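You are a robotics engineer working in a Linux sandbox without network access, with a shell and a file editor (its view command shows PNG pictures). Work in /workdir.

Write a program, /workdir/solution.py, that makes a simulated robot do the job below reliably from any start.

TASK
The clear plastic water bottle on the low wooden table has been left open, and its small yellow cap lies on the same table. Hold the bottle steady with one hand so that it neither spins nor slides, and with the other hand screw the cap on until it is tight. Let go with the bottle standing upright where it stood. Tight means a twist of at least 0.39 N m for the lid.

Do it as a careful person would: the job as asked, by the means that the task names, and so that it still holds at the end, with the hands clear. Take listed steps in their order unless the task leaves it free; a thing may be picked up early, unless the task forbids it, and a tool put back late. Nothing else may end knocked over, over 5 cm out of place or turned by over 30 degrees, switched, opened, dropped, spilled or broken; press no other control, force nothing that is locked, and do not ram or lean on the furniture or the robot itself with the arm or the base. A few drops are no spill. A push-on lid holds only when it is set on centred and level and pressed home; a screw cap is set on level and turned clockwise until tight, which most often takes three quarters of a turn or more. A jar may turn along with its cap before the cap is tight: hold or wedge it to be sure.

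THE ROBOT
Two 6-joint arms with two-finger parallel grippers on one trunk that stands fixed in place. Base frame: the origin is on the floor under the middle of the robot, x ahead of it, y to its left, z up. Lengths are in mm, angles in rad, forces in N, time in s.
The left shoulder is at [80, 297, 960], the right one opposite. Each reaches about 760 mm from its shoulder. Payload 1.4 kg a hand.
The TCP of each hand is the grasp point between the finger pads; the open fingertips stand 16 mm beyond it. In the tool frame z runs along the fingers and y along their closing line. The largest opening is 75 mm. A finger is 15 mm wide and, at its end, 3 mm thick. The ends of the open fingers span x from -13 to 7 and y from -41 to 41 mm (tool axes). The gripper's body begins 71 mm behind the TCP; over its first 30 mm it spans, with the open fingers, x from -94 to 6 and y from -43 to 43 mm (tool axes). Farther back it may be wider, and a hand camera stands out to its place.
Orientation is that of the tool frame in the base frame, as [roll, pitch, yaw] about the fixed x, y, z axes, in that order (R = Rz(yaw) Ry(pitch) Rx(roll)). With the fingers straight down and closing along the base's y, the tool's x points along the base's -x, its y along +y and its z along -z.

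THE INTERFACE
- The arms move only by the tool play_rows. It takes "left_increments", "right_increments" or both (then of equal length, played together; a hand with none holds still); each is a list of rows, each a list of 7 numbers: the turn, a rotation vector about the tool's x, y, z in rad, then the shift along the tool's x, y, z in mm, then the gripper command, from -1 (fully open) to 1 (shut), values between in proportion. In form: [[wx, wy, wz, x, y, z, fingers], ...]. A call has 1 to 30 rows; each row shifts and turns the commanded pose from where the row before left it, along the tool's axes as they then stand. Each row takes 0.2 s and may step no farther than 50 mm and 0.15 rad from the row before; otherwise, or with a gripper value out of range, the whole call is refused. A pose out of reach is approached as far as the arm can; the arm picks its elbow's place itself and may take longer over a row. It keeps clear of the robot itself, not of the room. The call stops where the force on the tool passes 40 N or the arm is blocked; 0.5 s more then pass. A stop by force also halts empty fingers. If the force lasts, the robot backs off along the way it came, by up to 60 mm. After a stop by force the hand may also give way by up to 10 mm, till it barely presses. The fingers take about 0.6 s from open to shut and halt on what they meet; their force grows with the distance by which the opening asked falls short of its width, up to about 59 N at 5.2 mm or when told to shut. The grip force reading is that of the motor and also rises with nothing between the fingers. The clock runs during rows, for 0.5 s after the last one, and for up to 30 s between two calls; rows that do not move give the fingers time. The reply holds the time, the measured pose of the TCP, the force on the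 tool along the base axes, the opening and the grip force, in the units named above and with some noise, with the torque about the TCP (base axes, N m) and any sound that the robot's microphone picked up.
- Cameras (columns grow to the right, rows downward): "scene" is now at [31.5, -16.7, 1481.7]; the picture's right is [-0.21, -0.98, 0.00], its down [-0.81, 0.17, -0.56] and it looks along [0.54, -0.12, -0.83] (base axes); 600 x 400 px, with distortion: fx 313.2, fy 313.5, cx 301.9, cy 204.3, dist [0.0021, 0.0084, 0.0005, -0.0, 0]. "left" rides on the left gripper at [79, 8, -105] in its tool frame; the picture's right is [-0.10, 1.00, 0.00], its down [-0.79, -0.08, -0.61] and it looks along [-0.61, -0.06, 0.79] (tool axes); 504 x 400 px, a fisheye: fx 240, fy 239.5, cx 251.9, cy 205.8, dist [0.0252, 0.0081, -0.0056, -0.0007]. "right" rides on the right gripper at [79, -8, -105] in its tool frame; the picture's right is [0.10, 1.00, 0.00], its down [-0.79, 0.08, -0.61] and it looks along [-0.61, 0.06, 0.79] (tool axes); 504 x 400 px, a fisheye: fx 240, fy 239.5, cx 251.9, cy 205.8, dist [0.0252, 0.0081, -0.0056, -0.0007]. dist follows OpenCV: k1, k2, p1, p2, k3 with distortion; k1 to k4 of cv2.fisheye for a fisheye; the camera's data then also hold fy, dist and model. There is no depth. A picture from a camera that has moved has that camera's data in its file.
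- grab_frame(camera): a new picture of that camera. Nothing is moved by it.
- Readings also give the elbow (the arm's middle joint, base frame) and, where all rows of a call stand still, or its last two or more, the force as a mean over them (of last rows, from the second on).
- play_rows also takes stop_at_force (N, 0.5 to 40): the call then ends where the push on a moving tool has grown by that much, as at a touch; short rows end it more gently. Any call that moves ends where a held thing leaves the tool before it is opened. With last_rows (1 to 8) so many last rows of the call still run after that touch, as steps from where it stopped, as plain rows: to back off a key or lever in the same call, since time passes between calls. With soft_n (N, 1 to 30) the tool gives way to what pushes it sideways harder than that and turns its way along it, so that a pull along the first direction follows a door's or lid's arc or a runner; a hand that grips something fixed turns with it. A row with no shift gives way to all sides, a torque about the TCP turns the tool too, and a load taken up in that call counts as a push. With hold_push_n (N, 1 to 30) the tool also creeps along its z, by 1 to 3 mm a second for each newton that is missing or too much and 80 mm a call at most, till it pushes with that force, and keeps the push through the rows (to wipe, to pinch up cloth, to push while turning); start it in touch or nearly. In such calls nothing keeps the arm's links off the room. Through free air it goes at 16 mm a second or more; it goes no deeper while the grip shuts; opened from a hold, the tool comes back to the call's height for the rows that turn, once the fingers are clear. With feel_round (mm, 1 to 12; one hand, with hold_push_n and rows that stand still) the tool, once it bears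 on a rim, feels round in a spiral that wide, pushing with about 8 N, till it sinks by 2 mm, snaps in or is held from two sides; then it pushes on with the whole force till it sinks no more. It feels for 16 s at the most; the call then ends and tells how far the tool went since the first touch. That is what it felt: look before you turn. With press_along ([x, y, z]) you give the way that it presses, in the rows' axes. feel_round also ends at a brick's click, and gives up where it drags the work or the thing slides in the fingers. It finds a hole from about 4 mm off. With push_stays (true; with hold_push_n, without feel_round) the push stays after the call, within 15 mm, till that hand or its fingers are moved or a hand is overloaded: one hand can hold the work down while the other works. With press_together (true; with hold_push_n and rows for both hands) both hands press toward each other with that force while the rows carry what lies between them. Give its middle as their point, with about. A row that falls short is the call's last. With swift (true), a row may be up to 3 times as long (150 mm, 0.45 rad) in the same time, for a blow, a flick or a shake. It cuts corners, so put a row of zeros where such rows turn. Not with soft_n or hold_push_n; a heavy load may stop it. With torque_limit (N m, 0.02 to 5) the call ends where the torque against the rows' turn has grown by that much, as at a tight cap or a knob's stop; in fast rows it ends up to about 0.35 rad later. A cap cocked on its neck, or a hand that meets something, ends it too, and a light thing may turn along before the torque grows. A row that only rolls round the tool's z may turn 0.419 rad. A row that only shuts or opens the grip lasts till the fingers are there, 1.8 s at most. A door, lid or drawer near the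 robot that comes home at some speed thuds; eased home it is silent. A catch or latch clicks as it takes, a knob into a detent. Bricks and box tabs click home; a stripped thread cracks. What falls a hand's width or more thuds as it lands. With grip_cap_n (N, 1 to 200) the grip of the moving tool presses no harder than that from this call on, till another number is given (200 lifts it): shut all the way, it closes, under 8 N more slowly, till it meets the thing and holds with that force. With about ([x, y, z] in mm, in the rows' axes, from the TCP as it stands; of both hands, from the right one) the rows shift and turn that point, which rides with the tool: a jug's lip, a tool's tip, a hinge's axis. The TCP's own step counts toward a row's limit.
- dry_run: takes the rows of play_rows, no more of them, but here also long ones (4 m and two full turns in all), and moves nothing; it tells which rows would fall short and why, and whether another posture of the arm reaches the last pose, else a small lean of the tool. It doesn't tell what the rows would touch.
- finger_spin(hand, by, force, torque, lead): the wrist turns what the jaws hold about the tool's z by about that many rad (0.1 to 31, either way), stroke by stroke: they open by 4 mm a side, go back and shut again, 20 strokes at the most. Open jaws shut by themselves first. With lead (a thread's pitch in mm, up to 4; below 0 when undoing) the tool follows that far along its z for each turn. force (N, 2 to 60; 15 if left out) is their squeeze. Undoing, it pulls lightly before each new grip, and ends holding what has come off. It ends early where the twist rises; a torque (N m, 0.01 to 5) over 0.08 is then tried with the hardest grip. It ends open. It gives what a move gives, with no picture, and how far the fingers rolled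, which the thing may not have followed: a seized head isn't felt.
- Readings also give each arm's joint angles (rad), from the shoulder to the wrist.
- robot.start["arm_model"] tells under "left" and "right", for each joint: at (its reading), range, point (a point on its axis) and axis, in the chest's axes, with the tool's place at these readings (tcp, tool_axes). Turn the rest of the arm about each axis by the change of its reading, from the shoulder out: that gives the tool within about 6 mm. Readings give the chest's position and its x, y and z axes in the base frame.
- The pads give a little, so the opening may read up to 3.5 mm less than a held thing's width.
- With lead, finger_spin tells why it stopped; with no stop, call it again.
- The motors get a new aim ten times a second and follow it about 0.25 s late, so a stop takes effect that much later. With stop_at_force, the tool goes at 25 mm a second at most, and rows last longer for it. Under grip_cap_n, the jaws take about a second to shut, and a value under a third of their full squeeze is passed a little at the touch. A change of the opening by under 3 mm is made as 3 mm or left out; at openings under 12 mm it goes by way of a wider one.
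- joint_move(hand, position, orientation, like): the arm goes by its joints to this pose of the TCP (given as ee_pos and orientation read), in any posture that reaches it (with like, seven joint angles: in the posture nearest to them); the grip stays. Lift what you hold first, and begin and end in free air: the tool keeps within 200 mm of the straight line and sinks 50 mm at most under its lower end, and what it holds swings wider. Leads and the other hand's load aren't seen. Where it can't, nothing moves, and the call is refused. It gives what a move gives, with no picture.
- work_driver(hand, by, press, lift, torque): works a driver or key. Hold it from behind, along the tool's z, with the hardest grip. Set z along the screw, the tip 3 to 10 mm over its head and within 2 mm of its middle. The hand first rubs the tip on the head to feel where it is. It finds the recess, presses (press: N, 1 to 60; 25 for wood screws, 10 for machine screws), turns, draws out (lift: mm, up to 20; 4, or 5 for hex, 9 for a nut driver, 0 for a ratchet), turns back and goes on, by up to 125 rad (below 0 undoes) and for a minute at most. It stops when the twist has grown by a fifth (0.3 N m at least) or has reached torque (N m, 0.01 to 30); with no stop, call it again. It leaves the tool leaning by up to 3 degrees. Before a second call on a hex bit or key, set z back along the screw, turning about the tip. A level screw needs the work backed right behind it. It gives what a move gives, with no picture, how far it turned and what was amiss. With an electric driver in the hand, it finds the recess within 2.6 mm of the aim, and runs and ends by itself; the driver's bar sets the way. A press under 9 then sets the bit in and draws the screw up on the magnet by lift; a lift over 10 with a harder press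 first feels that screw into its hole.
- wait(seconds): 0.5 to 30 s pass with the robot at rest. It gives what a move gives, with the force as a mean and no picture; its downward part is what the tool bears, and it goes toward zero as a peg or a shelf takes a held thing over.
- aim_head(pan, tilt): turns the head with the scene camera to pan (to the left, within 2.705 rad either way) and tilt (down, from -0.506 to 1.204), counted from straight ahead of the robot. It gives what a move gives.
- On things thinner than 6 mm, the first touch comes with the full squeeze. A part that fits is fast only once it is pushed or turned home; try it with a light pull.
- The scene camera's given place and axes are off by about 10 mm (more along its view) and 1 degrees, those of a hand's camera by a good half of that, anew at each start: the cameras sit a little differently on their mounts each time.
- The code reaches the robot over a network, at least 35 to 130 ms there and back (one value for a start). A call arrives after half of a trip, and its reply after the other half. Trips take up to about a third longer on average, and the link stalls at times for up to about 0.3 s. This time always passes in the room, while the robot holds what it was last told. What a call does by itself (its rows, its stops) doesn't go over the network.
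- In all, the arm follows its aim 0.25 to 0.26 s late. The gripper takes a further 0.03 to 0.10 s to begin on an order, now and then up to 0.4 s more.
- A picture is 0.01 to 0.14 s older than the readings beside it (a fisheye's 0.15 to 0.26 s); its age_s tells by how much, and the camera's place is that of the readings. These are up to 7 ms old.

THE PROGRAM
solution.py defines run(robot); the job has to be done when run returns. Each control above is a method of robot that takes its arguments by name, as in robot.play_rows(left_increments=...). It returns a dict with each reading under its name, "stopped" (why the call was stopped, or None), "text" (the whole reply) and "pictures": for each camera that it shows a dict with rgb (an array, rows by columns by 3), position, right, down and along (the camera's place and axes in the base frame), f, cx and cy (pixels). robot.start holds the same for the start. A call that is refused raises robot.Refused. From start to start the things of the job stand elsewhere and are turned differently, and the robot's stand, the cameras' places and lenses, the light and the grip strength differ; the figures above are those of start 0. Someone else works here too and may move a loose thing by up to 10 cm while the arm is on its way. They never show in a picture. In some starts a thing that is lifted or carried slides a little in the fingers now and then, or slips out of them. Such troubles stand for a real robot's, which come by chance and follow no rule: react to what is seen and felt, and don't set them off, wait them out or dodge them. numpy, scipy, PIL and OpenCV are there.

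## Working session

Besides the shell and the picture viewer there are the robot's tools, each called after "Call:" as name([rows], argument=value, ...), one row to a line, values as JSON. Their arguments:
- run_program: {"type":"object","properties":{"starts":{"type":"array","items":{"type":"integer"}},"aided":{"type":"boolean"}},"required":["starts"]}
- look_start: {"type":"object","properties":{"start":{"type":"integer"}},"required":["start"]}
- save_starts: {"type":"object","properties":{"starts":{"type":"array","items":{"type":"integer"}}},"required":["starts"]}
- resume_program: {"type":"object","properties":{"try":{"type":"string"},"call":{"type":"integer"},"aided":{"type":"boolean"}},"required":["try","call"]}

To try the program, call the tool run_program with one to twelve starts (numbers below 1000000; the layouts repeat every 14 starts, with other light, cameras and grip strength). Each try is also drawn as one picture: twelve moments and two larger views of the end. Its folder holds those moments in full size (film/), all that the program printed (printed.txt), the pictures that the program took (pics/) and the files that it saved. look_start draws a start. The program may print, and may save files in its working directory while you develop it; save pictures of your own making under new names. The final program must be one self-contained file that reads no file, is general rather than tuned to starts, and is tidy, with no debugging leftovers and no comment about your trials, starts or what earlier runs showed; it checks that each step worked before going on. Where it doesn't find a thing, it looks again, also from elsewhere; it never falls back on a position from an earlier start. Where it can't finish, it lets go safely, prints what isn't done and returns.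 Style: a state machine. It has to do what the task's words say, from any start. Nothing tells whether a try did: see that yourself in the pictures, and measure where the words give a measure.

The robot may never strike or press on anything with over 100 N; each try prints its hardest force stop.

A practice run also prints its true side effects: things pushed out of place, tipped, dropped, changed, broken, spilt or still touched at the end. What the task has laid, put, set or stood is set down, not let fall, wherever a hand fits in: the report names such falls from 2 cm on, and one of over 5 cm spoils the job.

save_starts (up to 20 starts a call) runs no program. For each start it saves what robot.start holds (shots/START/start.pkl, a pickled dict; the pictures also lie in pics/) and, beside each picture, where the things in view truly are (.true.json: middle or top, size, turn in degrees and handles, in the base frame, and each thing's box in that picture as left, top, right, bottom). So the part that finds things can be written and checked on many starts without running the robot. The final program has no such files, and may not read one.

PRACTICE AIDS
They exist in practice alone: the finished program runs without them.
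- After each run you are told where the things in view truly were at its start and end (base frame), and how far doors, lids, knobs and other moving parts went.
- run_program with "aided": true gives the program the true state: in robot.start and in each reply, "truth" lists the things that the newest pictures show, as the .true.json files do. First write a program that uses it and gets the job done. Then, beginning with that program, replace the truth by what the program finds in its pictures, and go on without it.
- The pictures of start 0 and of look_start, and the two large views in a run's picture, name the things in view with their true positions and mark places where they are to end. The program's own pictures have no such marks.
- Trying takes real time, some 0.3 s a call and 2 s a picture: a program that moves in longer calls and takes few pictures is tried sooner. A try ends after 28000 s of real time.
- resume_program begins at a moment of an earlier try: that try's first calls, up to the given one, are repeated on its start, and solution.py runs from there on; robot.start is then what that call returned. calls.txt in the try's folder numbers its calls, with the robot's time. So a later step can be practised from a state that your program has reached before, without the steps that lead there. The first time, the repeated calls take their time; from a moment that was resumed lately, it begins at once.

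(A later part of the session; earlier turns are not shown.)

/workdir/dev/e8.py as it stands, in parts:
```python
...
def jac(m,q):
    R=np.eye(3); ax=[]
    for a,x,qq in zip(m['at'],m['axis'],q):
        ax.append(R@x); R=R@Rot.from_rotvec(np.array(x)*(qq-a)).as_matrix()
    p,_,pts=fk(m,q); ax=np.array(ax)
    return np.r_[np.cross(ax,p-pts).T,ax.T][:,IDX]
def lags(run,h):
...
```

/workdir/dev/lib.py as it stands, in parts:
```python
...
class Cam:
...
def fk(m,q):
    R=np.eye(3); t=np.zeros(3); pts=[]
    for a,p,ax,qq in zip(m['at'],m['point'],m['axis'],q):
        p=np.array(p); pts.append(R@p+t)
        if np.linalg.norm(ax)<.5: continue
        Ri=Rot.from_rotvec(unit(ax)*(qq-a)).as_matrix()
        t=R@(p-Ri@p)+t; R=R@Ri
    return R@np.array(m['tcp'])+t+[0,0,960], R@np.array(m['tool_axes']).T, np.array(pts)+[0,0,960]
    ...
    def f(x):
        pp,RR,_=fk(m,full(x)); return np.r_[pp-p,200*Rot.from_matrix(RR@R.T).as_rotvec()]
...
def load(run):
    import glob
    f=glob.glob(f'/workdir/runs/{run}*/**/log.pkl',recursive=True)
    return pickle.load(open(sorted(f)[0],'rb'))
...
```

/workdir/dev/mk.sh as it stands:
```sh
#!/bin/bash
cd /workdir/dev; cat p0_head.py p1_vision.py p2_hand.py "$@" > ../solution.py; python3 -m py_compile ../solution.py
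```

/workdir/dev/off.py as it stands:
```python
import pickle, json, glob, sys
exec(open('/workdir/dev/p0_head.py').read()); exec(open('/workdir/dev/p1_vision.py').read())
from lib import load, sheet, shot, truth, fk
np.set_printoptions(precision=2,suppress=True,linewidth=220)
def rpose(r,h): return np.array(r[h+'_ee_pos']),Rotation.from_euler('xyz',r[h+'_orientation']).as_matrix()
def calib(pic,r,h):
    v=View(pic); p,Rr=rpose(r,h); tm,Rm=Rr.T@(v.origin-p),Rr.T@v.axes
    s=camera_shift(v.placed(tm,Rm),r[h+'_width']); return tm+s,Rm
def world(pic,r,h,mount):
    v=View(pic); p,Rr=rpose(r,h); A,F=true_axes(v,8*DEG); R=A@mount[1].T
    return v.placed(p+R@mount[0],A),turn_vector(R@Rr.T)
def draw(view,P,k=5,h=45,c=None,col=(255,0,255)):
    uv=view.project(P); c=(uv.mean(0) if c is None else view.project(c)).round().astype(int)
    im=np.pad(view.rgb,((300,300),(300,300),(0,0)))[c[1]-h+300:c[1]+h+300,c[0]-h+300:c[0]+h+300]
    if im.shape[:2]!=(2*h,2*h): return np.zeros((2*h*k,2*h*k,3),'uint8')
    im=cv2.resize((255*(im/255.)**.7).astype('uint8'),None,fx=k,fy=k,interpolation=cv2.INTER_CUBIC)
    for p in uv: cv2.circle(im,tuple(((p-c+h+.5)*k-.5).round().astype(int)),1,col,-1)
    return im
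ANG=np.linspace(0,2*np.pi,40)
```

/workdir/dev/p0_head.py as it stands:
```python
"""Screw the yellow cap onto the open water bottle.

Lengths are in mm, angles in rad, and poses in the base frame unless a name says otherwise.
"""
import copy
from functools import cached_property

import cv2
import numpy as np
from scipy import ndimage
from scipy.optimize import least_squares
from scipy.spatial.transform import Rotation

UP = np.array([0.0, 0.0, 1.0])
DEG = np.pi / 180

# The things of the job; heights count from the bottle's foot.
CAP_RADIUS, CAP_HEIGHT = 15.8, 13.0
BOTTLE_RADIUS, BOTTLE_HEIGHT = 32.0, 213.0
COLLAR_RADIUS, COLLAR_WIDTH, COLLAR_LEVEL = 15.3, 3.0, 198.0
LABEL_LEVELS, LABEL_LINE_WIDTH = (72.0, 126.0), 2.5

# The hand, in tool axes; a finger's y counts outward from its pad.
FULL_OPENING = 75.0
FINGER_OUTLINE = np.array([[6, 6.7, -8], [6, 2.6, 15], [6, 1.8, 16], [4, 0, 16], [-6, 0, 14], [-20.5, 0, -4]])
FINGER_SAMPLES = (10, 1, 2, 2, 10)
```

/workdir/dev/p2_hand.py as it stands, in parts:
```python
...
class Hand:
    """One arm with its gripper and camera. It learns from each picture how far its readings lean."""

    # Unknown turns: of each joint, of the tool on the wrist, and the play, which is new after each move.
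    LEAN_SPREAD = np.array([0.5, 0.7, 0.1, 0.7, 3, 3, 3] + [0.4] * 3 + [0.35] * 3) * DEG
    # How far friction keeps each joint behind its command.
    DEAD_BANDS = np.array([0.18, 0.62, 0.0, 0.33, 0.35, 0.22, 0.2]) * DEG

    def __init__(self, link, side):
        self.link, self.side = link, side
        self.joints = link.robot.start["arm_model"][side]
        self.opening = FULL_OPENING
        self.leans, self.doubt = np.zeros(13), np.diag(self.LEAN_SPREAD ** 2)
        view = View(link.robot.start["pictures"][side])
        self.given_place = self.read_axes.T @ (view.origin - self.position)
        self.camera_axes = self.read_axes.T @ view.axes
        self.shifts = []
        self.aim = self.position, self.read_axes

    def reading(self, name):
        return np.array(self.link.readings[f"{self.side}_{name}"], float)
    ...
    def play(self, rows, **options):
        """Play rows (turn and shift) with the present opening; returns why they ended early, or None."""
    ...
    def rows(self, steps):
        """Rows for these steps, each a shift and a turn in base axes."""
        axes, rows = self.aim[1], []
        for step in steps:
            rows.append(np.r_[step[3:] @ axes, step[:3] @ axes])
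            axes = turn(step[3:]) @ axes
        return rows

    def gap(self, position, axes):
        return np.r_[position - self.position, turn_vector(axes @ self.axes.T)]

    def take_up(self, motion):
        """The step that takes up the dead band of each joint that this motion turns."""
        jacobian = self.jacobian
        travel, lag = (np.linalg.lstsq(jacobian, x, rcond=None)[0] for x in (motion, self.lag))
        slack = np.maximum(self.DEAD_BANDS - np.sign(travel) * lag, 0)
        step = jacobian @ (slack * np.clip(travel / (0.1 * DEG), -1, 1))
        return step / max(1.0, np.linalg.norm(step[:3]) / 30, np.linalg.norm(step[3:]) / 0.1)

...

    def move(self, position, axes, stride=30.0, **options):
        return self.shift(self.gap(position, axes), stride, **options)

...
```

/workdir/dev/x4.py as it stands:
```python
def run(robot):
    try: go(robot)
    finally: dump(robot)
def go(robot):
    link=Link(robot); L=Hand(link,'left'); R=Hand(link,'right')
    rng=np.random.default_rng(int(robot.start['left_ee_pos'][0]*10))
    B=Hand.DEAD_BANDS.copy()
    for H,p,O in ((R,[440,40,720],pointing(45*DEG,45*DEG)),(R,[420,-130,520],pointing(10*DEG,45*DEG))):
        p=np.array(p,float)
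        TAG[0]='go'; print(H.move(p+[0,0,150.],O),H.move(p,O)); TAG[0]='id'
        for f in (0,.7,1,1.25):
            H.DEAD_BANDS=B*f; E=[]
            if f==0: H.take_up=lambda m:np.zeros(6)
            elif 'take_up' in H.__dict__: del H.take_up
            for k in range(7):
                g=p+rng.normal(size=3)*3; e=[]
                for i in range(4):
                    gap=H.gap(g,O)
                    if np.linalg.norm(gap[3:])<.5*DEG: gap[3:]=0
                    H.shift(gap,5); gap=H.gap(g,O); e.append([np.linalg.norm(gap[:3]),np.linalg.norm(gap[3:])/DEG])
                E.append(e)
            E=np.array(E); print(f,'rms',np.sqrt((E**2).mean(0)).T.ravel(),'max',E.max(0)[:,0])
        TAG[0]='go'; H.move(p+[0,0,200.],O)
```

Call:
run_program(starts=[13,8], aided=true)

```text
start 13: the program ran to its end; ended at 250 s after 230 calls; force stops 0; side effects: none; picture: runs/007_start13/film.png
truly, at the start (base frame, mm): water bottle middle [450.0, 70.0, 556.0], turned 69.0 degrees; lid middle [440.0, -120.0, 456.0], turned 180.0 degrees; storage bin lid middle [722.0, -85.0, 645.0], turned 180.0 degrees; printer front door middle [411.0, -555.0, 598.0], turned to -0.0 degrees (shut 0.0, open 88.0)
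truly, at the end (base frame, mm): water bottle middle [450.0, 70.0, 556.0], turned 69.0 degrees; lid middle [440.0, -120.0, 456.0], turned 180.0 degrees; storage bin lid middle [722.0, -85.0, 645.0], turned 180.0 degrees; paper bundle middle [723.0, -207.0, 564.0], turned -88.0 degrees; paper bundle middle [723.0, -205.0, 540.0], turned -89.0 degrees; storage bin middle [722.0, -85.0, 550.0], turned 180.0 degrees; paper bundle middle [720.0, -206.0, 515.0], turned -91.0 degrees; paper bundle middle [724.0, 38.0, 566.0], turned -88.0 degrees; paper bundle middle [721.0, 38.0, 546.0], turned -90.0 degrees; paper bundle middle [725.0, -205.0, 490.0], turned -89.0 degrees; paper bundle middle [720.0, 36.0, 525.0], turned -90.0 degrees; paper bundle middle [722.0, -204.0, 465.0], turned -89.0 degrees; paper bundle middle [725.0, 39.0, 506.0], turned -90.0 degrees; paper bundle middle [722.0, 39.0, 485.0], turned -90.0 degrees; paper bundle middle [723.0, 37.0, 463.0], turned -89.0 degrees; printer front door middle [411.0, -555.0, 598.0], turned to -0.0 degrees (shut 0.0, open 88.0)
truly, parts that move: printer front door turns from 0 (shut) to 88 (open) degrees: -0 at the start, -0 to -0 on the way, -0 at the end; printer paper tray slides from 0 (shut) to 290 (open) mm: 0 at the start, 0 to 0 on the way, 0 at the end
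None None
0 rms [7.31 4.64 2.44 1.49 0.83 0.62 0.34 0.35] max [11.1   6.66  4.39  2.85]
0.7 rms [3.43 1.85 0.98 1.37 0.42 0.4  0.25 0.28] max [5.04 2.69 1.95 2.72]
1 rms [2.76 1.9  1.26 0.82 0.4  0.37 0.35 0.34] max [5.24 4.59 1.97 1.28]
1.25 rms [1.55 0.91 0.86 1.14 0.47 0.37 0.34 0.43] max [2.48 1.48 1.04 2.68]
None None
0 rms [5.82 3.45 1.52 1.26 0.49 0.55 0.46 0.4 ] max [8.94 5.96 2.97 2.6 ]
0.7 rms [4.5  1.66 2.71 2.79 0.72 0.45 0.48 0.48] max [9.72 2.14 4.95 4.56]
1 rms [3.33 3.56 2.58 3.05 0.4  0.71 0.36 0.46] max [6.62 7.45 5.44 5.22]
1.25 rms [5.1  4.59 3.07 3.79 0.66 0.6  0.44 0.41] max [8.65 8.66 6.5  5.58]

start 8: the program ran to its end; ended at 247 s after 230 calls; force stops 0; side effects: none; picture: runs/007_start8/film.png
truly, at the start (base frame, mm): water bottle middle [457.0, 117.0, 556.0], turned -154.0 degrees; lid middle [440.0, -70.0, 456.0], turned 180.0 degrees; storage bin lid middle [722.0, -35.0, 645.0], turned 180.0 degrees; paper bundle middle [723.0, -155.0, 540.0], turned -89.0 degrees
truly, at the end (base frame, mm): water bottle middle [457.0, 117.0, 556.0], turned -154.0 degrees; lid middle [440.0, -70.0, 456.0], turned 180.0 degrees; storage bin lid middle [722.0, -35.0, 645.0], turned 180.0 degrees; paper bundle middle [723.0, -157.0, 564.0], turned -88.0 degrees; paper bundle middle [723.0, -155.0, 540.0], turned -89.0 degrees; paper bundle middle [720.0, -156.0, 515.0], turned -91.0 degrees; storage bin middle [722.0, -35.0, 550.0], turned 180.0 degrees; paper bundle middle [725.0, -155.0, 490.0], turned -89.0 degrees; paper bundle middle [722.0, -154.0, 465.0], turned -89.0 degrees; printer front door middle [411.0, -505.0, 598.0], turned to -0.0 degrees (shut 0.0, open 88.0); paper bundle middle [724.0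, 88.0, 566.0], turned -88.0 degrees; paper bundle middle [721.0, 88.0, 546.0], turned -90.0 degrees; printed page middle [575.0, -505.0, 655.0], its own corners [[435.0, -397.0, 655.0], [435.0, -613.0, 655.0], [714.0, -613.0, 655.0], [714.0, -397.0, 655.0]], 100% lying open; paper bundle middle [720.0, 86.0, 525.0], turned -90.0 degrees; paper bundle middle [725.0, 89.0, 506.0], turned -90.0 degrees; paper bundle middle [722.0, 89.0, 485.0], turned -90.0 degrees
truly, parts that move: printer front door turns from 0 (shut) to 88 (open) degrees: -0 at the start, -0 to -0 on the way, -0 at the end; printer paper tray slides from 0 (shut) to 290 (open) mm: 0 at the start, 0 to 0 on the way, 0 at the end
None None
0 rms [6.17 3.17 2.57 2.37 0.82 0.35 0.36 0.39] max [10.76  6.63  4.1   4.95]
0.7 rms [3.28 1.78 1.84 1.9  0.53 0.35 0.39 0.31] max [4.73 2.49 2.6  3.12]
1 rms [2.46 2.36 1.14 0.91 0.41 0.58 0.32 0.42] max [4.04 5.2  2.12 1.8 ]
1.25 rms [1.28 1.44 1.59 1.04 0.41 0.51 0.45 0.28] max [1.58 1.87 2.74 1.86]
None None
0 rms [4.79 2.3  2.06 1.53 0.45 0.4  0.38 0.37] max [10.85  5.27  4.28  3.35]
0.7 rms [2.56 1.73 1.29 2.36 0.45 0.32 0.28 0.49] max [3.74 3.01 2.42 5.86]
1 rms [3.02 1.24 1.41 1.16 0.43 0.42 0.38 0.43] max [6.2  2.02 2.19 1.87]
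1.25 rms [3.39 3.85 3.19 1.49 0.55 0.71 0.51 0.36] max [7.34 6.24 5.86 2.98]
```

```bash
cd /workdir/dev; cat > /tmp/q.py <<'E'
import sys; sys.path.insert(0,'/workdir/dev')
from e8 import *
np.set_printoptions(precision=2,suppress=True,linewidth=200,formatter={'float':lambda x:f'{x:5.2f}'})
run='007_start13'; h='right'
st,C=pickle.load(open(f'/workdir/runs/{run}/calls.pkl','rb')); m=st['arm_model'][h]
o=lags(run,h); rs=[c for c in C if h+'_increments' in c[2]]
def pose(r): return np.array(r[h+'_ee_pos']),Rot.from_euler('xyz',r[h+'_orientation']).as_matrix()
for i in list(range(117,137))+list(range(173,197)):
    (p0,R0),(p1,R1)=pose(rs[i-1][3]),pose(rs[i][3]); J=jac(m,rs[i][3][h+'_joint angles'])
    dq=np.degrees(np.linalg.solve(J,np.r_[p1-p0,Rot.from_matrix(R1@R0.T).as_rotvec()]))
    dj=np.degrees(o[i][1]-o[i-1][1])
    print(i,'cmd',dq+np.degrees(o[i][2]-o[i-1][2]),'moved',dq,'read',dj,'lag',np.degrees(o[i][2]))
E
python3 /tmp/q.py
```

```text
117 cmd [-0.70 -0.85  0.80  0.85 -0.56 -0.41] moved [-0.59  0.04  0.32  1.02 -0.31  0.10] read [-0.74  0.00  0.40  1.03 -0.34  0.11] lag [-0.46 -0.93  0.86  0.33 -0.66 -0.21]
118 cmd [-0.10 -0.91  0.50 -0.16 -0.24 -0.49] moved [-0.04 -0.52  0.49  0.35 -0.16 -0.37] read [ 0.00 -0.52  0.52  0.29 -0.17 -0.40] lag [-0.52 -1.32  0.87 -0.18 -0.74 -0.34]
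119 cmd [-0.05 -0.38 -0.02 -0.49 -0.10 -0.11] moved [-0.19 -0.60  0.11 -0.05 -0.49 -0.26] read [-0.17 -0.57  0.17 -0.11 -0.52 -0.29] lag [-0.38 -1.09  0.73 -0.61 -0.35 -0.18]
120 cmd [-0.02  0.00 -0.18  0.17 -0.01 -0.01] moved [-0.04 -0.03  0.00  0.04  0.05  0.06] read [ 0.00 -0.11  0.00  0.00  0.00  0.00] lag [-0.36 -1.06  0.55 -0.48 -0.42 -0.26]
121 cmd [ 0.89  0.92  0.12 -0.89  0.61  0.66] moved [ 0.34  0.08  0.03 -0.47  0.02  0.08] read [ 0.29  0.11 -0.06 -0.29  0.11  0.11] lag [ 0.18 -0.23  0.64 -0.90  0.18  0.33]
122 cmd [ 0.48  1.08  0.19 -1.19  0.34  0.35] moved [ 0.54  0.74 -0.00 -1.26  0.35  0.54] read [ 0.52  0.69  0.00 -1.32  0.29  0.57] lag [ 0.11  0.11  0.83 -0.82  0.17  0.13]
123 cmd [ 0.15  0.35  0.11  0.21  0.58  0.10] moved [-0.05  0.35  0.31 -0.33  0.10  0.08] read [ 0.00  0.40  0.29 -0.29  0.11  0.11] lag [ 0.32  0.11  0.64 -0.29  0.65  0.16]
124 cmd [ 0.00  0.15 -0.05 -0.10  0.00  0.00] moved [-0.02  0.20 -0.01 -0.08 -0.04  0.01] read [ 0.00  0.17  0.00  0.00  0.00  0.00] lag [ 0.34  0.07  0.60 -0.31  0.69  0.15]
125 cmd [-0.77 -1.19  0.59  0.46 -0.53 -0.58] moved [-0.19 -0.10  0.49  0.13  0.14 -0.13] read [-0.23 -0.06  0.57  0.00  0.00 -0.23] lag [-0.24 -1.02  0.70  0.02  0.02 -0.30]
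126 cmd [-0.42 -1.38 -0.16  1.46 -0.29 -0.32] moved [-0.37 -1.18  0.11  1.15 -0.18 -0.33] read [-0.40 -1.20  0.00  1.20 -0.11 -0.17] lag [-0.29 -1.22  0.44  0.33 -0.09 -0.29]
127 cmd [-0.01 -0.27 -0.31  0.57 -0.01 -0.01] moved [ 0.04 -0.36 -0.21  0.83  0.09  0.09] read [ 0.00 -0.34 -0.17  0.69  0.11  0.00] lag [-0.35 -1.13  0.34  0.08 -0.18 -0.39]
128 cmd [-0.03  0.37  0.04 -1.17 -0.05 -0.19] moved [-0.11  0.04 -0.08 -0.40 -0.09 -0.18] read [ 0.00  0.00  0.00 -0.40  0.00 -0.11] lag [-0.27 -0.80  0.46 -0.69 -0.14 -0.40]
129 cmd [ 0.42 -0.05 -0.92  1.04  0.29  0.31] moved [ 0.27  0.01 -0.94  0.64  0.08  0.13] read [ 0.34  0.00 -0.92  0.63  0.00  0.11] lag [-0.12 -0.87  0.49 -0.30  0.07 -0.21]
130 cmd [ 0.11  0.10  0.14 -0.23  0.07  0.08] moved [-0.06  0.06 -0.09 -0.09 -0.01 -0.07] read [-0.11  0.00 -0.11  0.00  0.00 -0.11] lag [ 0.04 -0.82  0.72 -0.43  0.16 -0.06]
131 cmd [ 0.18  0.11  0.27 -0.34  0.13  0.14] moved [ 0.13 -0.07  0.04  0.04  0.07  0.02] read [ 0.11  0.00  0.00  0.00  0.11  0.11] lag [ 0.09 -0.65  0.95 -0.82  0.22  0.06]
132 cmd [ 0.05  0.18  0.22 -0.39  0.03  0.04] moved [-0.01  0.03  0.18 -0.22 -0.01 -0.01] read [ 0.06  0.00  0.11 -0.11  0.06  0.00] lag [ 0.15 -0.50  0.99 -0.99  0.25  0.10]
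133 cmd [-0.90  1.46 -0.29 -1.32 -0.63 -0.66] moved [-0.35  0.76 -0.13 -1.21  0.11 -0.10] read [-0.46  0.74  0.00 -1.43 -0.06 -0.23] lag [-0.39  0.20  0.83 -1.11 -0.48 -0.46]
134 cmd [-0.53  0.65 -0.24  0.15 -0.62 -0.45] moved [-0.58  0.82  0.01 -0.48 -0.54 -0.65] read [-0.52  0.86  0.00 -0.40 -0.52 -0.69] lag [-0.34  0.03  0.57 -0.49 -0.57 -0.26]
135 cmd [ 0.15 -0.07 -0.21  0.31  0.11  0.12] moved [ 0.05 -0.03 -0.07 -0.07  0.07  0.00] read [ 0.00  0.00 -0.17  0.00  0.00  0.00] lag [-0.24 -0.02  0.43 -0.11 -0.54 -0.14]
136 cmd [ 0.13  0.06 -0.11  0.07  0.09  0.09] moved [-0.06 -0.04  0.01  0.02 -0.31 -0.01] read [ 0.00  0.00  0.00  0.00 -0.23  0.11] lag [-0.05  0.08  0.32 -0.06 -0.14 -0.05]
173 cmd [-2.44  3.03 -3.63  1.80 -1.53 -1.86] moved [-2.13  1.75 -3.29  1.13 -1.13 -1.40] read [-2.06  1.78 -3.21  0.97 -1.09 -1.49] lag [-0.29  0.14  0.56 -0.04 -0.63 -0.49]
174 cmd [-0.16 -1.10  0.96 -1.14 -0.56 -0.44] moved [-0.36 -0.01  0.98 -0.84 -0.96 -0.72] read [-0.40 -0.06  1.03 -0.80 -1.03 -0.74] lag [-0.08 -0.95  0.54 -0.34 -0.23 -0.21]
175 cmd [ 0.47 -0.32 -0.13 -0.00  0.86  0.68] moved [ 0.28 -0.13 -0.17  0.08  0.59  0.31] read [ 0.29  0.00 -0.11  0.00  0.63  0.34] lag [ 0.11 -1.15  0.58 -0.42  0.04  0.15]
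176 cmd [ 0.00 -0.26  0.09  0.94  0.01  0.00] moved [ 0.02 -0.37 -0.00  0.85 -0.00  0.04] read [ 0.00 -0.40  0.00  0.80  0.00  0.00] lag [ 0.09 -1.04  0.67 -0.34  0.04  0.12]
177 cmd [ 0.62 -0.35  0.25 -0.42  0.42  0.46] moved [ 0.56 -0.27  0.11 -0.35  0.39  0.04] read [ 0.57 -0.34  0.00 -0.06  0.40  0.17] lag [ 0.16 -1.13  0.81 -0.40  0.08  0.54]
178 cmd [ 0.12 -0.09  0.12 -0.01  0.16  0.07] moved [ 0.14 -0.00 -0.03  0.03  0.02  0.02] read [ 0.11  0.00  0.00  0.00  0.11  0.00] lag [ 0.14 -1.21  0.95 -0.44  0.22  0.60]
179 cmd [-0.29 -0.08  0.16 -0.09 -0.26 -0.47] moved [-0.08 -0.05  0.11  0.16 -0.06  0.04] read [-0.11  0.00  0.17 -0.11 -0.11  0.00] lag [-0.08 -1.24  1.00 -0.70  0.03  0.10]
180 cmd [-0.03 -0.16 -0.26  1.22 -0.03 -0.04] moved [ 0.06 -0.18  0.08  0.44  0.12  0.03] read [ 0.00 -0.17  0.00  0.57  0.00  0.00] lag [-0.16 -1.21  0.66  0.09 -0.12  0.02]
181 cmd [ 1.05  1.73  1.33 -2.32  0.70  1.08] moved [ 0.71  0.27  1.17 -1.37  0.26  0.93] read [ 0.80  0.29  1.20 -1.49  0.29  0.92] lag [ 0.18  0.24  0.82 -0.86  0.32  0.17]
182 cmd [-0.36 -1.28  0.05  1.56 -0.34 -0.29] moved [-0.25 -0.09  0.29  0.86 -0.11 -0.15] read [-0.29 -0.17  0.34  1.03  0.00 -0.11] lag [ 0.07 -0.95  0.58 -0.16  0.09  0.04]
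183 cmd [ 0.33  0.05 -1.14 -1.52  0.34  0.23] moved [ 0.27  0.07 -1.08 -1.06  0.24  0.07] read [ 0.29  0.00 -0.92 -1.32  0.23  0.00] lag [ 0.13 -0.97  0.51 -0.62  0.20  0.20]
184 cmd [-0.16 -0.09  0.90 -0.30 -0.12  0.02] moved [ 0.02 -0.05  0.70 -0.45  0.09  0.07] read [ 0.00  0.00  0.69 -0.40  0.00  0.11] lag [-0.05 -1.01  0.72 -0.47 -0.01  0.15]
185 cmd [-0.48  2.35  1.14 -1.92 -0.44 -0.62] moved [-0.37  1.26  1.12 -1.66 -0.22 -0.17] read [-0.29  1.20  1.09 -1.49 -0.11 -0.11] lag [-0.17  0.07  0.73 -0.73 -0.23 -0.30]
186 cmd [ 0.12 -1.72 -1.22  2.27  0.10  0.12] moved [ 0.05 -0.47 -0.89  1.45  0.13  0.06] read [ 0.00 -0.52 -0.86  1.38  0.11  0.00] lag [-0.10 -1.18  0.40  0.09 -0.26 -0.24]
187 cmd [-0.11 -0.31  0.86 -1.56 -0.24 -0.17] moved [-0.03 -0.39  0.30 -0.58 -0.25 -0.26] read [ 0.00 -0.29  0.29 -0.57 -0.23 -0.17] lag [-0.17 -1.11  0.97 -0.89 -0.25 -0.15]
188 cmd [-0.03  1.90  0.57 -0.75 -0.02 -0.03] moved [ 0.08  0.43  0.79 -1.03  0.04  0.06] read [ 0.11  0.29  0.86 -1.03  0.00  0.00] lag [-0.29  0.36  0.74 -0.60 -0.32 -0.25]
189 cmd [-0.24 -2.16 -2.61  3.63 -0.17 -0.18] moved [-0.17 -0.56 -2.10  2.59 -0.07 -0.10] read [-0.23 -0.52 -2.06  2.52 -0.11  0.00] lag [-0.36 -1.24  0.24  0.44 -0.42 -0.32]
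190 cmd [-0.05 -0.63  0.69  0.03 -0.04 -0.04] moved [-0.06 -0.46  0.20  0.01 -0.01  0.06] read [ 0.00 -0.52  0.17  0.00  0.00  0.00] lag [-0.35 -1.41  0.72  0.46 -0.45 -0.43]
191 cmd [ 0.05 -0.04  0.47 -1.23  0.04  0.04] moved [ 0.03 -0.28  0.42 -0.06 -0.17 -0.24] read [-0.06 -0.29  0.40  0.00 -0.17 -0.34] lag [-0.33 -1.17  0.76 -0.71 -0.24 -0.14]
192 cmd [-0.10  2.00  0.01 -0.24 -0.06 -0.11] moved [-0.14  0.60  0.14 -0.62  0.02  0.01] read [-0.11  0.52  0.23 -0.63  0.00  0.00] lag [-0.29  0.23  0.63 -0.33 -0.32 -0.26]
193 cmd [-0.44 -1.46 -1.54  1.80 -0.30 -0.33] moved [-0.48 -0.26 -1.27  1.78 -0.25 -0.25] read [-0.40 -0.23 -1.32  1.72 -0.11 -0.17] lag [-0.24 -0.97  0.37 -0.31 -0.38 -0.34]
194 cmd [ 0.31 -0.54  0.60 -0.08  0.28  0.28] moved [ 0.15 -0.40  0.20  0.06 -0.10 -0.05] read [ 0.11 -0.40  0.23  0.00 -0.17 -0.11] lag [-0.08 -1.11  0.77 -0.44  0.01 -0.01]
195 cmd [-0.27 -0.07  0.49 -0.45 -0.35 -0.32] moved [-0.11 -0.12  0.50 -0.15 -0.04 -0.11] read [-0.11 -0.06  0.46  0.00  0.00  0.00] lag [-0.24 -1.06  0.77 -0.75 -0.30 -0.22]
196 cmd [-0.00  1.86  0.01 -0.60  0.63  0.61] moved [-0.11  0.46  0.21 -1.00  0.11  0.13] read [-0.11  0.40  0.23 -0.97  0.06  0.11] lag [-0.13  0.33  0.57 -0.35  0.23  0.26]
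```

```bash
cd /workdir/dev; python3 - <<'E'
s=open('p2_hand.py').read()
s=s.replace("np.array([0.18, 0.62, 0.0, 0.33, 0.35, 0.22, 0.2])","np.array([0.2, 0.62, 0.0, 0.26, 0.42, 0.24, 0.22])")
s=s.replace("        self.aim = self.position, self.read_axes\n\n    def reading","        self.aim, self.slack = (self.position, self.read_axes), np.zeros(7)\n\n    def reading")
a=s.index('    def take_up('); b=s.index('    def move(')
s=s[:a]+'''    def in_joints(self, motion):
        return np.linalg.lstsq(self.jacobian, motion, rcond=None)[0]

    def take_up(self, motion):
        """The step that takes up the dead band of each joint that this motion turns."""
        travel = self.in_joints(motion)
        loose = self.DEAD_BANDS - np.sign(travel) * self.slack
        return self.jacobian @ (loose * np.clip(travel / (0.12 * DEG), -1, 1))

    def shift(self, motion, stride=30.0, **options):
        count = int(np.ceil(max(np.linalg.norm(motion[:3]) / stride, np.linalg.norm(motion[3:]) / 0.1, 1e-6)))
        lag, position, axes = self.lag, self.position, self.axes
        ended = self.play(self.rows([self.take_up(motion)] + [motion / count] * count), **options)
        moved = -self.in_joints(self.gap(position, axes))
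        slack = self.slack + self.in_joints(self.lag - lag) + np.where(np.abs(moved) > 0.25 * DEG, np.sign(moved), 0)
        self.slack = np.clip(slack, -self.DEAD_BANDS, self.DEAD_BANDS)
        return ended

'''+s[b:]
open('p2_hand.py','w').write(s)
s=open('x4.py').read()
s=s.replace("(0,.7,1,1.25)","(.8,1,1.15)").replace("range(7)","range(10)")
open('x4.py','w').write(s)
E
./mk.sh dbg.py x4.py
```

```text
(no output)
```

Call:
run_program(starts=[13,3], aided=true)

```text
start 13: the program ran to its end; ended at 271 s after 246 calls; force stops 0; side effects: none; picture: runs/008_start13/film.png
truly, at the start (base frame, mm): water bottle middle [450.0, 70.0, 556.0], turned 69.0 degrees; lid middle [440.0, -120.0, 456.0], turned 180.0 degrees; storage bin lid middle [722.0, -85.0, 645.0], turned 180.0 degrees; printer front door middle [411.0, -555.0, 598.0], turned to -0.0 degrees (shut 0.0, open 88.0)
truly, at the end (base frame, mm): water bottle middle [450.0, 70.0, 556.0], turned 69.0 degrees; lid middle [440.0, -120.0, 456.0], turned 180.0 degrees; storage bin lid middle [722.0, -85.0, 645.0], turned 180.0 degrees; paper bundle middle [723.0, -207.0, 564.0], turned -88.0 degrees; paper bundle middle [723.0, -205.0, 540.0], turned -89.0 degrees; paper bundle middle [720.0, -206.0, 515.0], turned -91.0 degrees; storage bin middle [722.0, -85.0, 550.0], turned 180.0 degrees; paper bundle middle [725.0, -205.0, 490.0], turned -89.0 degrees; printer front door middle [411.0, -555.0, 598.0], turned to -0.0 degrees (shut 0.0, open 88.0); paper bundle middle [722.0, -204.0, 465.0], turned -89.0 degrees; paper bundle middle [724.0, 38.0, 566.0], turned -88.0 degrees; paper bundle middle [721.0, 38.0, 546.0], turned -90.0 degrees; printed page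 middle [575.0, -555.0, 655.0], its own corners [[435.0, -447.0, 655.0], [435.0, -663.0, 655.0], [714.0, -663.0, 655.0], [714.0, -447.0, 655.0]], 100% lying open; paper bundle middle [720.0, 36.0, 525.0], turned -90.0 degrees; paper bundle middle [725.0, 39.0, 506.0], turned -90.0 degrees; paper bundle middle [722.0, 39.0, 485.0], turned -90.0 degrees
truly, parts that move: printer front door turns from 0 (shut) to 88 (open) degrees: -0 at the start, -0 to -0 on the way, -0 at the end; printer paper tray slides from 0 (shut) to 290 (open) mm: 0 at the start, 0 to 0 on the way, 0 at the end
None None
0.8 rms [3.95 1.71 1.01 1.4  0.56 0.32 0.3  0.3 ] max [6.3  3.01 1.93 2.6 ]
1 rms [3.82 1.96 1.42 1.99 0.52 0.41 0.43 0.4 ] max [5.87 3.44 2.25 5.08]
1.15 rms [2.36 1.97 2.49 2.24 0.34 0.36 0.48 0.46] max [5.6  4.41 4.95 5.22]
None None
0.8 rms [6.87 4.47 5.66 4.24 0.59 0.54 0.69 0.68] max [15.84  9.34  9.05  6.8 ]
1 rms [3.81 4.4  4.76 3.95 0.38 0.55 0.56 0.49] max [6.02 7.11 8.05 6.82]
1.15 rms [4.75 5.45 4.74 4.96 0.68 0.76 0.68 0.67] max [6.95 8.41 7.57 6.34]

start 3: the program ran to its end; ended at 273 s after 246 calls; force stops 0; side effects: none; picture: runs/008_start3/film.png
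truly, at the start (base frame, mm): water bottle middle [491.0, 176.0, 556.0], turned 158.0 degrees; lid middle [490.0, -70.0, 456.0], turned 180.0 degrees; storage bin lid middle [772.0, -35.0, 645.0], turned 180.0 degrees
truly, at the end (base frame, mm): water bottle middle [491.0, 176.0, 556.0], turned 158.0 degrees; lid middle [490.0, -70.0, 456.0], turned 180.0 degrees; storage bin lid middle [772.0, -35.0, 645.0], turned 180.0 degrees; paper bundle middle [773.0, -157.0, 564.0], turned -88.0 degrees; printer front door middle [461.0, -505.0, 598.0], turned to -0.0 degrees (shut 0.0, open 88.0); paper bundle middle [773.0, -155.0, 540.0], turned -89.0 degrees; paper bundle middle [770.0, -156.0, 515.0], turned -91.0 degrees; storage bin middle [772.0, -35.0, 550.0], turned 180.0 degrees; paper bundle middle [775.0, -155.0, 490.0], turned -89.0 degrees; printed page middle [625.0, -505.0, 655.0], its own corners [[485.0, -397.0, 655.0], [485.0, -613.0, 655.0], [764.0, -613.0, 655.0], [764.0, -397.0, 655.0]], 100% lying open; paper bundle middle [772.0, -154.0, 465.0], turned -89.0 degrees; paper bundle middle [774.0, 88.0, 566.0], turned -88.0 degrees
truly, parts that move: printer front door turns from 0 (shut) to 88 (open) degrees: -0 at the start, -0 to -0 on the way, -0 at the end; printer paper tray slides from 0 (shut) to 290 (open) mm: 0 at the start, 0 to 0 on the way, 0 at the end
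None None
0.8 rms [3.76 1.75 1.24 1.22 0.59 0.38 0.37 0.32] max [7.04 3.01 2.   1.93]
1 rms [3.15 1.79 1.34 1.   0.36 0.39 0.32 0.31] max [5.36 2.92 2.96 1.71]
1.15 rms [2.74 1.98 1.87 1.81 0.47 0.43 0.39 0.42] max [4.57 4.26 4.15 3.18]
None None
0.8 rms [3.87 2.71 3.01 1.89 0.52 0.51 0.54 0.48] max [7.31 3.84 5.81 2.91]
1 rms [2.66 2.27 2.02 2.17 0.51 0.41 0.5  0.47] max [3.63 5.67 4.3  4.63]
1.15 rms [3.06 2.68 2.23 2.32 0.52 0.43 0.41 0.41] max [5.4  4.7  3.7  3.67]
```

```bash
cd /workdir/dev; cat > /tmp/q.py <<'E'
import sys; sys.path.insert(0,'/workdir/dev')
from e8 import *
np.set_printoptions(precision=2,suppress=True,linewidth=200,formatter={'float':lambda x:f'{x:5.2f}'})
run='008_start13'; h='right'
st,C=pickle.load(open(f'/workdir/runs/{run}/calls.pkl','rb')); m=st['arm_model'][h]
o=lags(run,h); rs=[c for c in C if h+'_increments' in c[2]]
def pose(r): return np.array(r[h+'_ee_pos']),Rot.from_euler('xyz',r[h+'_orientation']).as_matrix()
for i in list(range(165,195)):
    (p0,R0),(p1,R1)=pose(rs[i-1][3]),pose(rs[i][3]); J=jac(m,rs[i][3][h+'_joint angles'])
    dq=np.degrees(np.linalg.solve(J,np.r_[p1-p0,Rot.from_matrix(R1@R0.T).as_rotvec()]))
    rows=np.array(rs[i][2][h+'_increments']); f=lambda r:np.degrees(np.linalg.solve(J,np.r_[R0@r[3:6],R0@r[:3]]))
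    print(i,'tk',f(rows[0])[:4],'want',f(rows[1:].sum(0))[:4],'moved',dq[:4],'lag',np.degrees(o[i][2])[:4])
E
python3 /tmp/q.py
```

```text
165 tk [-0.09 -1.39  0.56  0.55] want [ 0.20 -1.35  1.55 -0.17] moved [ 0.07 -1.29  1.96 -0.00] lag [ 0.10 -1.69  1.37 -0.25]
166 tk [ 0.01 -0.17 -0.32 -0.01] want [ 0.19 -0.35 -0.39  0.18] moved [ 0.15 -0.69 -0.30  0.18] lag [ 0.14 -1.55  0.99 -0.26]
167 tk [ 0.08  1.46 -0.52 -0.54] want [ 0.06  0.75 -0.54 -0.19] moved [ 0.11  0.87 -0.96 -0.65] lag [ 0.17 -0.18  0.84 -0.33]
168 tk [-0.35 -1.28  0.77  0.64] want [-0.13 -0.03  0.21  0.77] moved [-0.28 -0.12  0.39  1.19] lag [-0.04 -1.37  1.43 -0.11]
169 tk [ 0.41 -0.17  0.30 -0.97] want [ 0.41 -0.11  1.24 -1.61] moved [ 0.70 -0.06  1.69 -1.81] lag [ 0.08 -1.58  1.27 -0.89]
170 tk [-0.35  0.02 -0.59  0.87] want [-0.25 -0.38 -0.43  0.76] moved [-0.27 -0.19 -0.55  0.30] lag [-0.24 -1.75  0.79  0.46]
171 tk [ 0.41  1.48 -0.35 -0.54] want [ 0.11  0.18 -0.01 -0.16] moved [ 0.21  0.13 -0.52  0.09] lag [ 0.07 -0.19  0.94 -0.32]
172 tk [-0.30 -0.76  0.68 -0.00] want [-0.20  0.14  0.27  0.06] moved [-0.25  0.06  0.57  0.02] lag [-0.18 -0.86  1.30 -0.28]
173 tk [ 0.09  1.06 -1.02  0.98] want [-1.94  0.97 -3.20  1.91] moved [-1.84  1.46 -3.72  2.28] lag [-0.20 -0.26  0.80  0.29]
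174 tk [-0.14 -1.60  1.33 -1.26] want [-0.35 -0.10  0.74 -1.17] moved [-0.73 -0.19  1.53 -1.35] lag [ 0.02 -1.73  1.28 -0.73]
175 tk [ 0.46  0.32 -0.62  0.92] want [ 0.45 -0.23 -0.44  0.17] moved [ 0.56 -0.12 -0.69  0.65] lag [ 0.37 -1.51  0.89 -0.29]
176 tk [-0.19 -0.10  0.01 -0.02] want [-0.05 -0.06 -0.18  0.23] moved [-0.09 -0.13 -0.28  0.28] lag [ 0.22 -1.53  1.01 -0.35]
177 tk [ 0.09 -0.50  0.62 -0.10] want [ 0.62 -0.44  0.42  0.13] moved [ 0.70 -0.95  0.68 -0.03] lag [ 0.23 -1.51  1.34 -0.28]
178 tk [ 0.09  1.29 -0.84 -0.55] want [ 0.06  0.88 -0.59 -0.28] moved [ 0.09  0.72 -1.32 -0.01] lag [ 0.29 -0.05  1.22 -1.09]
179 tk [-0.34  0.13  0.27  0.03] want [-0.27  0.33  0.46  0.01] moved [-0.23  0.72  0.45 -0.51] lag [-0.08 -0.30  1.51 -0.55]
180 tk [-0.07 -1.53  0.63  0.32] want [-0.12 -0.61  0.63 -0.04] moved [-0.10 -0.66  1.29  0.08] lag [-0.18 -1.76  1.43 -0.33]
181 tk [ 0.33 -0.12  0.19 -0.74] want [ 0.90 -0.16  0.75 -0.99] moved [ 0.79 -0.58  0.93 -0.88] lag [ 0.26 -1.46  1.43 -1.18]
182 tk [ 0.11  1.40 -0.99  0.30] want [ 0.27  0.53 -0.49 -0.00] moved [ 0.26  0.76 -1.14 -0.35] lag [ 0.38 -0.25  1.02 -0.49]
183 tk [-0.47 -1.28  0.75  0.66] want [-0.15  0.03  0.39  0.38] moved [-0.35 -0.09  0.79  0.76] lag [ 0.12 -1.40  1.38 -0.21]
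184 tk [ 0.42 -0.29  0.06 -1.02] want [ 0.23 -0.26  0.15 -0.52] moved [ 0.60 -0.48  0.35 -0.95] lag [ 0.16 -1.50  1.25 -0.81]
185 tk [-0.29  1.66 -0.83  0.35] want [-0.63  1.20 -0.16 -0.67] moved [-0.61  1.77 -0.81 -0.67] lag [-0.13 -0.38  1.06 -0.47]
186 tk [-0.11 -1.45  1.05 -0.32] want [-0.16 -0.74  1.36 -0.64] moved [-0.38 -0.89  2.01 -0.48] lag [-0.04 -1.66  1.44 -0.95]
187 tk [ 0.40 -0.11 -0.44  0.91] want [ 0.30 -0.31 -0.42  0.23] moved [ 0.57 -0.54 -0.59  0.46] lag [ 0.08 -1.55  1.16 -0.27]
188 tk [-0.30  1.52 -0.58 -0.57] want [-0.13  0.68 -0.36 -0.35] moved [-0.26  0.51 -0.95 -0.01] lag [-0.08  0.17  1.14 -1.16]
189 tk [-0.08 -1.49  0.55  0.54] want [-0.17 -1.00 -0.17  1.69] moved [-0.28 -0.76  0.24  1.21] lag [-0.04 -1.57  1.28 -0.13]
190 tk [ 0.13 -0.02  0.03 -0.00] want [ 0.05 -0.39 -0.47  0.87] moved [ 0.15 -0.43 -0.14  0.72] lag [-0.00 -1.55  0.97  0.03]
191 tk [ 0.04  1.50 -0.65  0.08] want [-0.03  0.18 -0.49  0.10] moved [ 0.11  0.26 -1.24  0.48] lag [-0.10 -0.10  1.02 -0.27]
192 tk [ 0.03  0.11  0.51 -1.01] want [-0.20  0.42  0.50 -0.95] moved [-0.20  0.54  0.80 -1.53] lag [-0.07 -0.10  1.22 -0.70]
193 tk [-0.11 -1.68  0.26  0.52] want [-0.50 -0.49 -0.26  0.66] moved [-0.48 -0.53  0.06  0.63] lag [-0.21 -1.73  1.15 -0.14]
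194 tk [ 0.24 -0.04  0.05 -0.01] want [ 0.09 -0.11 -0.42  0.54] moved [ 0.19 -0.32 -0.03  0.26] lag [-0.07 -1.56  0.80  0.14]
```

```bash
cd /workdir/dev; cat > /tmp/q2.py <<'E'
import sys; sys.path.insert(0,'/workdir/dev')
from e8 import *
from off import Hand as _ if False else None
E
cat > /tmp/q2.py <<'E'
import sys; sys.path.insert(0,'/workdir/dev')
from e8 import *
np.set_printoptions(precision=2,suppress=True,linewidth=200)
run='008_start13'; h='right'
st,C=pickle.load(open(f'/workdir/runs/{run}/calls.pkl','rb')); m=st['arm_model'][h]
print(m)
rs=[c for c in C if h+'_increments' in c[2]]
r=rs[170][3]; print(r['text'])
print(jac(m,r[h+'_joint angles']))
print(fk(m,r[h+'_joint angles'])[0], np.array(rs[168][2][h+'_increments']))
E
python3 /tmp/q2.py
```

```text
{'at': [0.35692, 0.47543, 0.0, 1.84551, 0.81053, 1.56416, 0.35709], 'range': [[-2.58309, 3.01942], [-1.53589, 2.05949], [0.0, 0.0], [0.03491, 3.05433], [-1.53589, 1.53589], [0.03491, 3.10669], [-2.05949, 2.05949]], 'point': [[60.0, -300.0, -40.9], [78.7, -293.0, 0.0], [78.7, -293.0, 0.0], [191.9, -250.8, 234.7], [398.2, -173.9, 111.6], [436.0, -159.8, 38.0], [399.2, -173.3, 2.3]], 'axis': [[0.0, 0.0, 1.0], [-0.3494, 0.937, 0.0], [0.0, 0.0, 0.0], [-0.3494, 0.937, 0.0], [-0.3494, 0.937, 0.0], [-0.9369, -0.3493, -0.0102], [0.0073, 0.0098, -0.9999]], 'slides': [False, False, False, False, False, False, False], 'tcp': [356.2, -172.0, -129.0], 'tool_axes': [[-1.0, 0.0002, -0.0073], [0.0001, 1.0, 0.0098], [0.0073, 0.0098, -0.9999]]}
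time_s: 188.1
left_ee_pos: [370.6, 131.8, 890.2]
left_orientation: [-3.137, 0.007, 3.129]
left_force: [-0.9, 0.8, 1.0]
left_wrist_torque: [-0.03, 0.09, -0.06]
left_width: 75.1
left_grip_force: 0.1
left_joint angles: [0.443, 0.497, 0.0, 1.559, 1.077, 1.567, 0.431]
left_elbow: [191.9, 237.1, 1192.1]
right_ee_pos: [414.4, -127.2, 523.1]
right_orientation: [3.142, 0.789, -2.969]
right_force: [-1.1, -0.5, -1.7]
right_wrist_torque: [0.06, -0.05, -0.02]
right_width: 75.1
right_grip_force: 0.0
right_joint angles: [0.531, 1.508, 0.0, 1.963, -1.087, 1.822, 0.258]
right_elbow: [304.0, -156.0, 976.9]
right joints allow a turn about the tool's z of: [1.745, -2.443]
chest position: [0.1, 0.0, 959.8]
chest axes: [[1.0, 0.0, 0.0], [0.0, 1.0, 0.0], [0.0, 0.0, 1.0]]
[[-173.02 -376.52 -390.82 -174.17   64.89   -7.56]
 [ 354.84 -221.12 -229.51 -102.28 -151.9    43.3 ]
 [   0.   -373.63 -110.18 -132.62   22.14    0.04]
 [   0.     -0.51   -0.51   -0.51   -0.63    0.7 ]
 [   0.      0.86    0.86    0.86   -0.37    0.12]
 [   1.      0.      0.     -0.     -0.69   -0.7 ]]
[ 414.84 -126.98  523.36] [[ 0.    0.    0.   -5.21 -1.56 -2.36 -1.  ]
 [ 0.01  0.02 -0.    3.97 -2.39 -1.29 -1.  ]]
```

```bash
cd /workdir/dev; cat > /tmp/q2.py <<'E'
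import sys; sys.path.insert(0,'/workdir/dev')
from e8 import jac, pickle, Rot
exec(open('/workdir/dev/p0_head.py').read()); exec(open('/workdir/dev/p1_vision.py').read()); exec(open('/workdir/dev/p2_hand.py').read())
np.set_printoptions(precision=3,suppress=True,linewidth=200)
run='008_start13'; h='right'
st,C=pickle.load(open(f'/workdir/runs/{run}/calls.pkl','rb')); m=st['arm_model'][h]
rs=[c for c in C if h+'_increments' in c[2]]
H=Hand.__new__(Hand); H.side=h; H.joints=m
class K: pass
H.link=K(); H.link.readings=rs[173][3]
print(H.jacobian); print(jac(m,rs[173][3][h+'_joint angles']))
rows=np.array(rs[174][2][h+'_increments']); print(rows)
R=H.read_axes; print(np.degrees(H.in_joints(np.r_[R@rows[0,3:6],R@rows[0,:3]])))
E
python3 /tmp/q2.py
```

```text
[[-166.807 -392.228   -0.    -400.308 -178.913   61.713   -7.655]
 [ 365.656 -212.751    0.    -217.133  -97.045 -153.395   43.284]
 [   0.    -380.992    0.    -117.177 -131.072   20.276   -0.221]
 [   0.      -0.477    0.      -0.477   -0.477   -0.643    0.691]
 [   0.       0.879    0.       0.879    0.879   -0.349    0.119]
 [   1.       0.       0.       0.      -0.      -0.681   -0.713]]
[[-166.806 -392.224 -400.31  -178.915   61.711   -7.657]
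 [ 365.659 -212.749 -217.134  -97.046 -153.394   43.286]
 [   0.    -380.994 -117.18  -131.068   20.278   -0.222]
 [   0.      -0.477   -0.477   -0.477   -0.643    0.691]
 [   0.       0.879    0.879    0.879   -0.349    0.119]
 [   1.       0.       0.      -0.      -0.681   -0.713]]
[[ -0.005  -0.025   0.009 -11.957   1.173  -3.303  -1.   ]
 [ -0.002  -0.008   0.006  -0.86   -2.012  -1.623  -1.   ]]
[-0.144 -1.59   0.     1.331 -1.268 -0.053  0.089]
```

```bash
cd /workdir/dev; cat > /tmp/q2.py <<'E'
import sys; sys.path.insert(0,'/workdir/dev')
from e8 import *
np.set_printoptions(precision=2,suppress=True,linewidth=200)
run='008_start13'; h='right'
st,C=pickle.load(open(f'/workdir/runs/{run}/calls.pkl','rb')); m=st['arm_model'][h]
o=lags(run,h)
for i in (0,1,2,60,121,122,123,124,125,170,174): print(i,o[i][0],o[i][3][:3],np.degrees(o[i][3][3:]))
E
python3 /tmp/q2.py; sed -n '/    def play/,/    def grip/p' ../solution.py
```

```text
0 go [-2.98 18.64  3.44] [ 2.06 -1.16  2.43]
1 go [ 1.53  0.92 -0.89] [-0.07 -0.61  0.07]
2 id [ 1.56 -1.69 -2.25] [-0.32  0.02 -0.32]
60 id [-3.88 -1.77 -3.65] [-0.19  0.42 -0.03]
121 id [-0.88  0.88 -1.03] [-0.27  0.37 -0.17]
122 go [18.62 40.43 76.82] [11.64 -7.31  3.14]
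123 go [-2.87 -4.07 -1.32] [-0.08  0.37 -0.52]
124 go [-3.03 -4.77 -0.45] [-0.82  0.44 -0.35]
125 id [ 5.7   1.65 11.27] [ 0.6  -1.06  0.24]
170 id [5.05 1.94 8.68] [ 0.21 -0.34  0.28]
174 id [ 5.08  2.99 10.47] [ 0.54 -1.03  0.12]
    def play(self, rows, **options):
        """Play rows (turn and shift) with the present opening; returns why they ended early, or None."""
        fingers = 1 - 2 * self.opening / FULL_OPENING
        for first in range(0, len(rows), 30):
            part = rows[first:first + 30]
            increments = {f"{self.side}_increments": [[*map(float, row), fingers] for row in part]}
            reply = self.link.call("play_rows", **increments, **options)
            ended = reply["stopped"] or ("out of reach" if "out of reach" in reply["text"] else None)
            if ended:
                self.aim = self.position, self.read_axes
                return ended
            for row in part:
                self.aim = self.aim[0] + self.aim[1] @ row[3:], self.aim[1] @ turn(row[:3])
        return None

    def rows(self, steps):
        """Rows for these steps, each a shift and a turn in base axes."""
        axes, rows = self.aim[1], []
        for step in steps:
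            rows.append(np.r_[step[3:] @ axes, step[:3] @ axes])
            axes = turn(step[3:]) @ axes
        return rows

    def gap(self, position, axes):
        return np.r_[position - self.position, turn_vector(axes @ self.axes.T)]

    def in_joints(self, motion):
        return np.linalg.lstsq(self.jacobian, motion, rcond=None)[0]

    def take_up(self, motion):
        """The step that takes up the dead band of each joint that this motion turns."""
        travel = self.in_joints(motion)
        loose = self.DEAD_BANDS - np.sign(travel) * self.slack
        return self.jacobian @ (loose * np.clip(travel / (0.12 * DEG), -1, 1))

    def shift(self, motion, stride=30.0, **options):
        count = int(np.ceil(max(np.linalg.norm(motion[:3]) / stride, np.linalg.norm(motion[3:]) / 0.1, 1e-6)))
        lag, position, axes = self.lag, self.position, self.axes
        ended = self.play(self.rows([self.take_up(motion)] + [motion / count] * count), **options)
        moved = -self.in_joints(self.gap(position, axes))
        slack = self.slack + self.in_joints(self.lag - lag) + np.where(np.abs(moved) > 0.25 * DEG, np.sign(moved), 0)
        self.slack = np.clip(slack, -self.DEAD_BANDS, self.DEAD_BANDS)
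        return ended

    def move(self, position, axes, stride=30.0, **options):
        return self.shift(self.gap(position, axes), stride, **options)

    def settle(self, position, axes, within=0.6, level=0.5 * DEG, tries=6):
        """Move on until the readings agree with the goal; returns how far off it stays."""
        for _ in range(tries):
            gap = self.gap(position, axes)
            if np.linalg.norm(gap[3:]) < level:
                if np.linalg.norm(gap[:3]) < within:
                    break
                gap[3:] = 0
            if self.shift(gap, stride=5.0):
                break
        return float(np.linalg.norm(position - self.position))

    def grip(self, opening, force=200.0):
```

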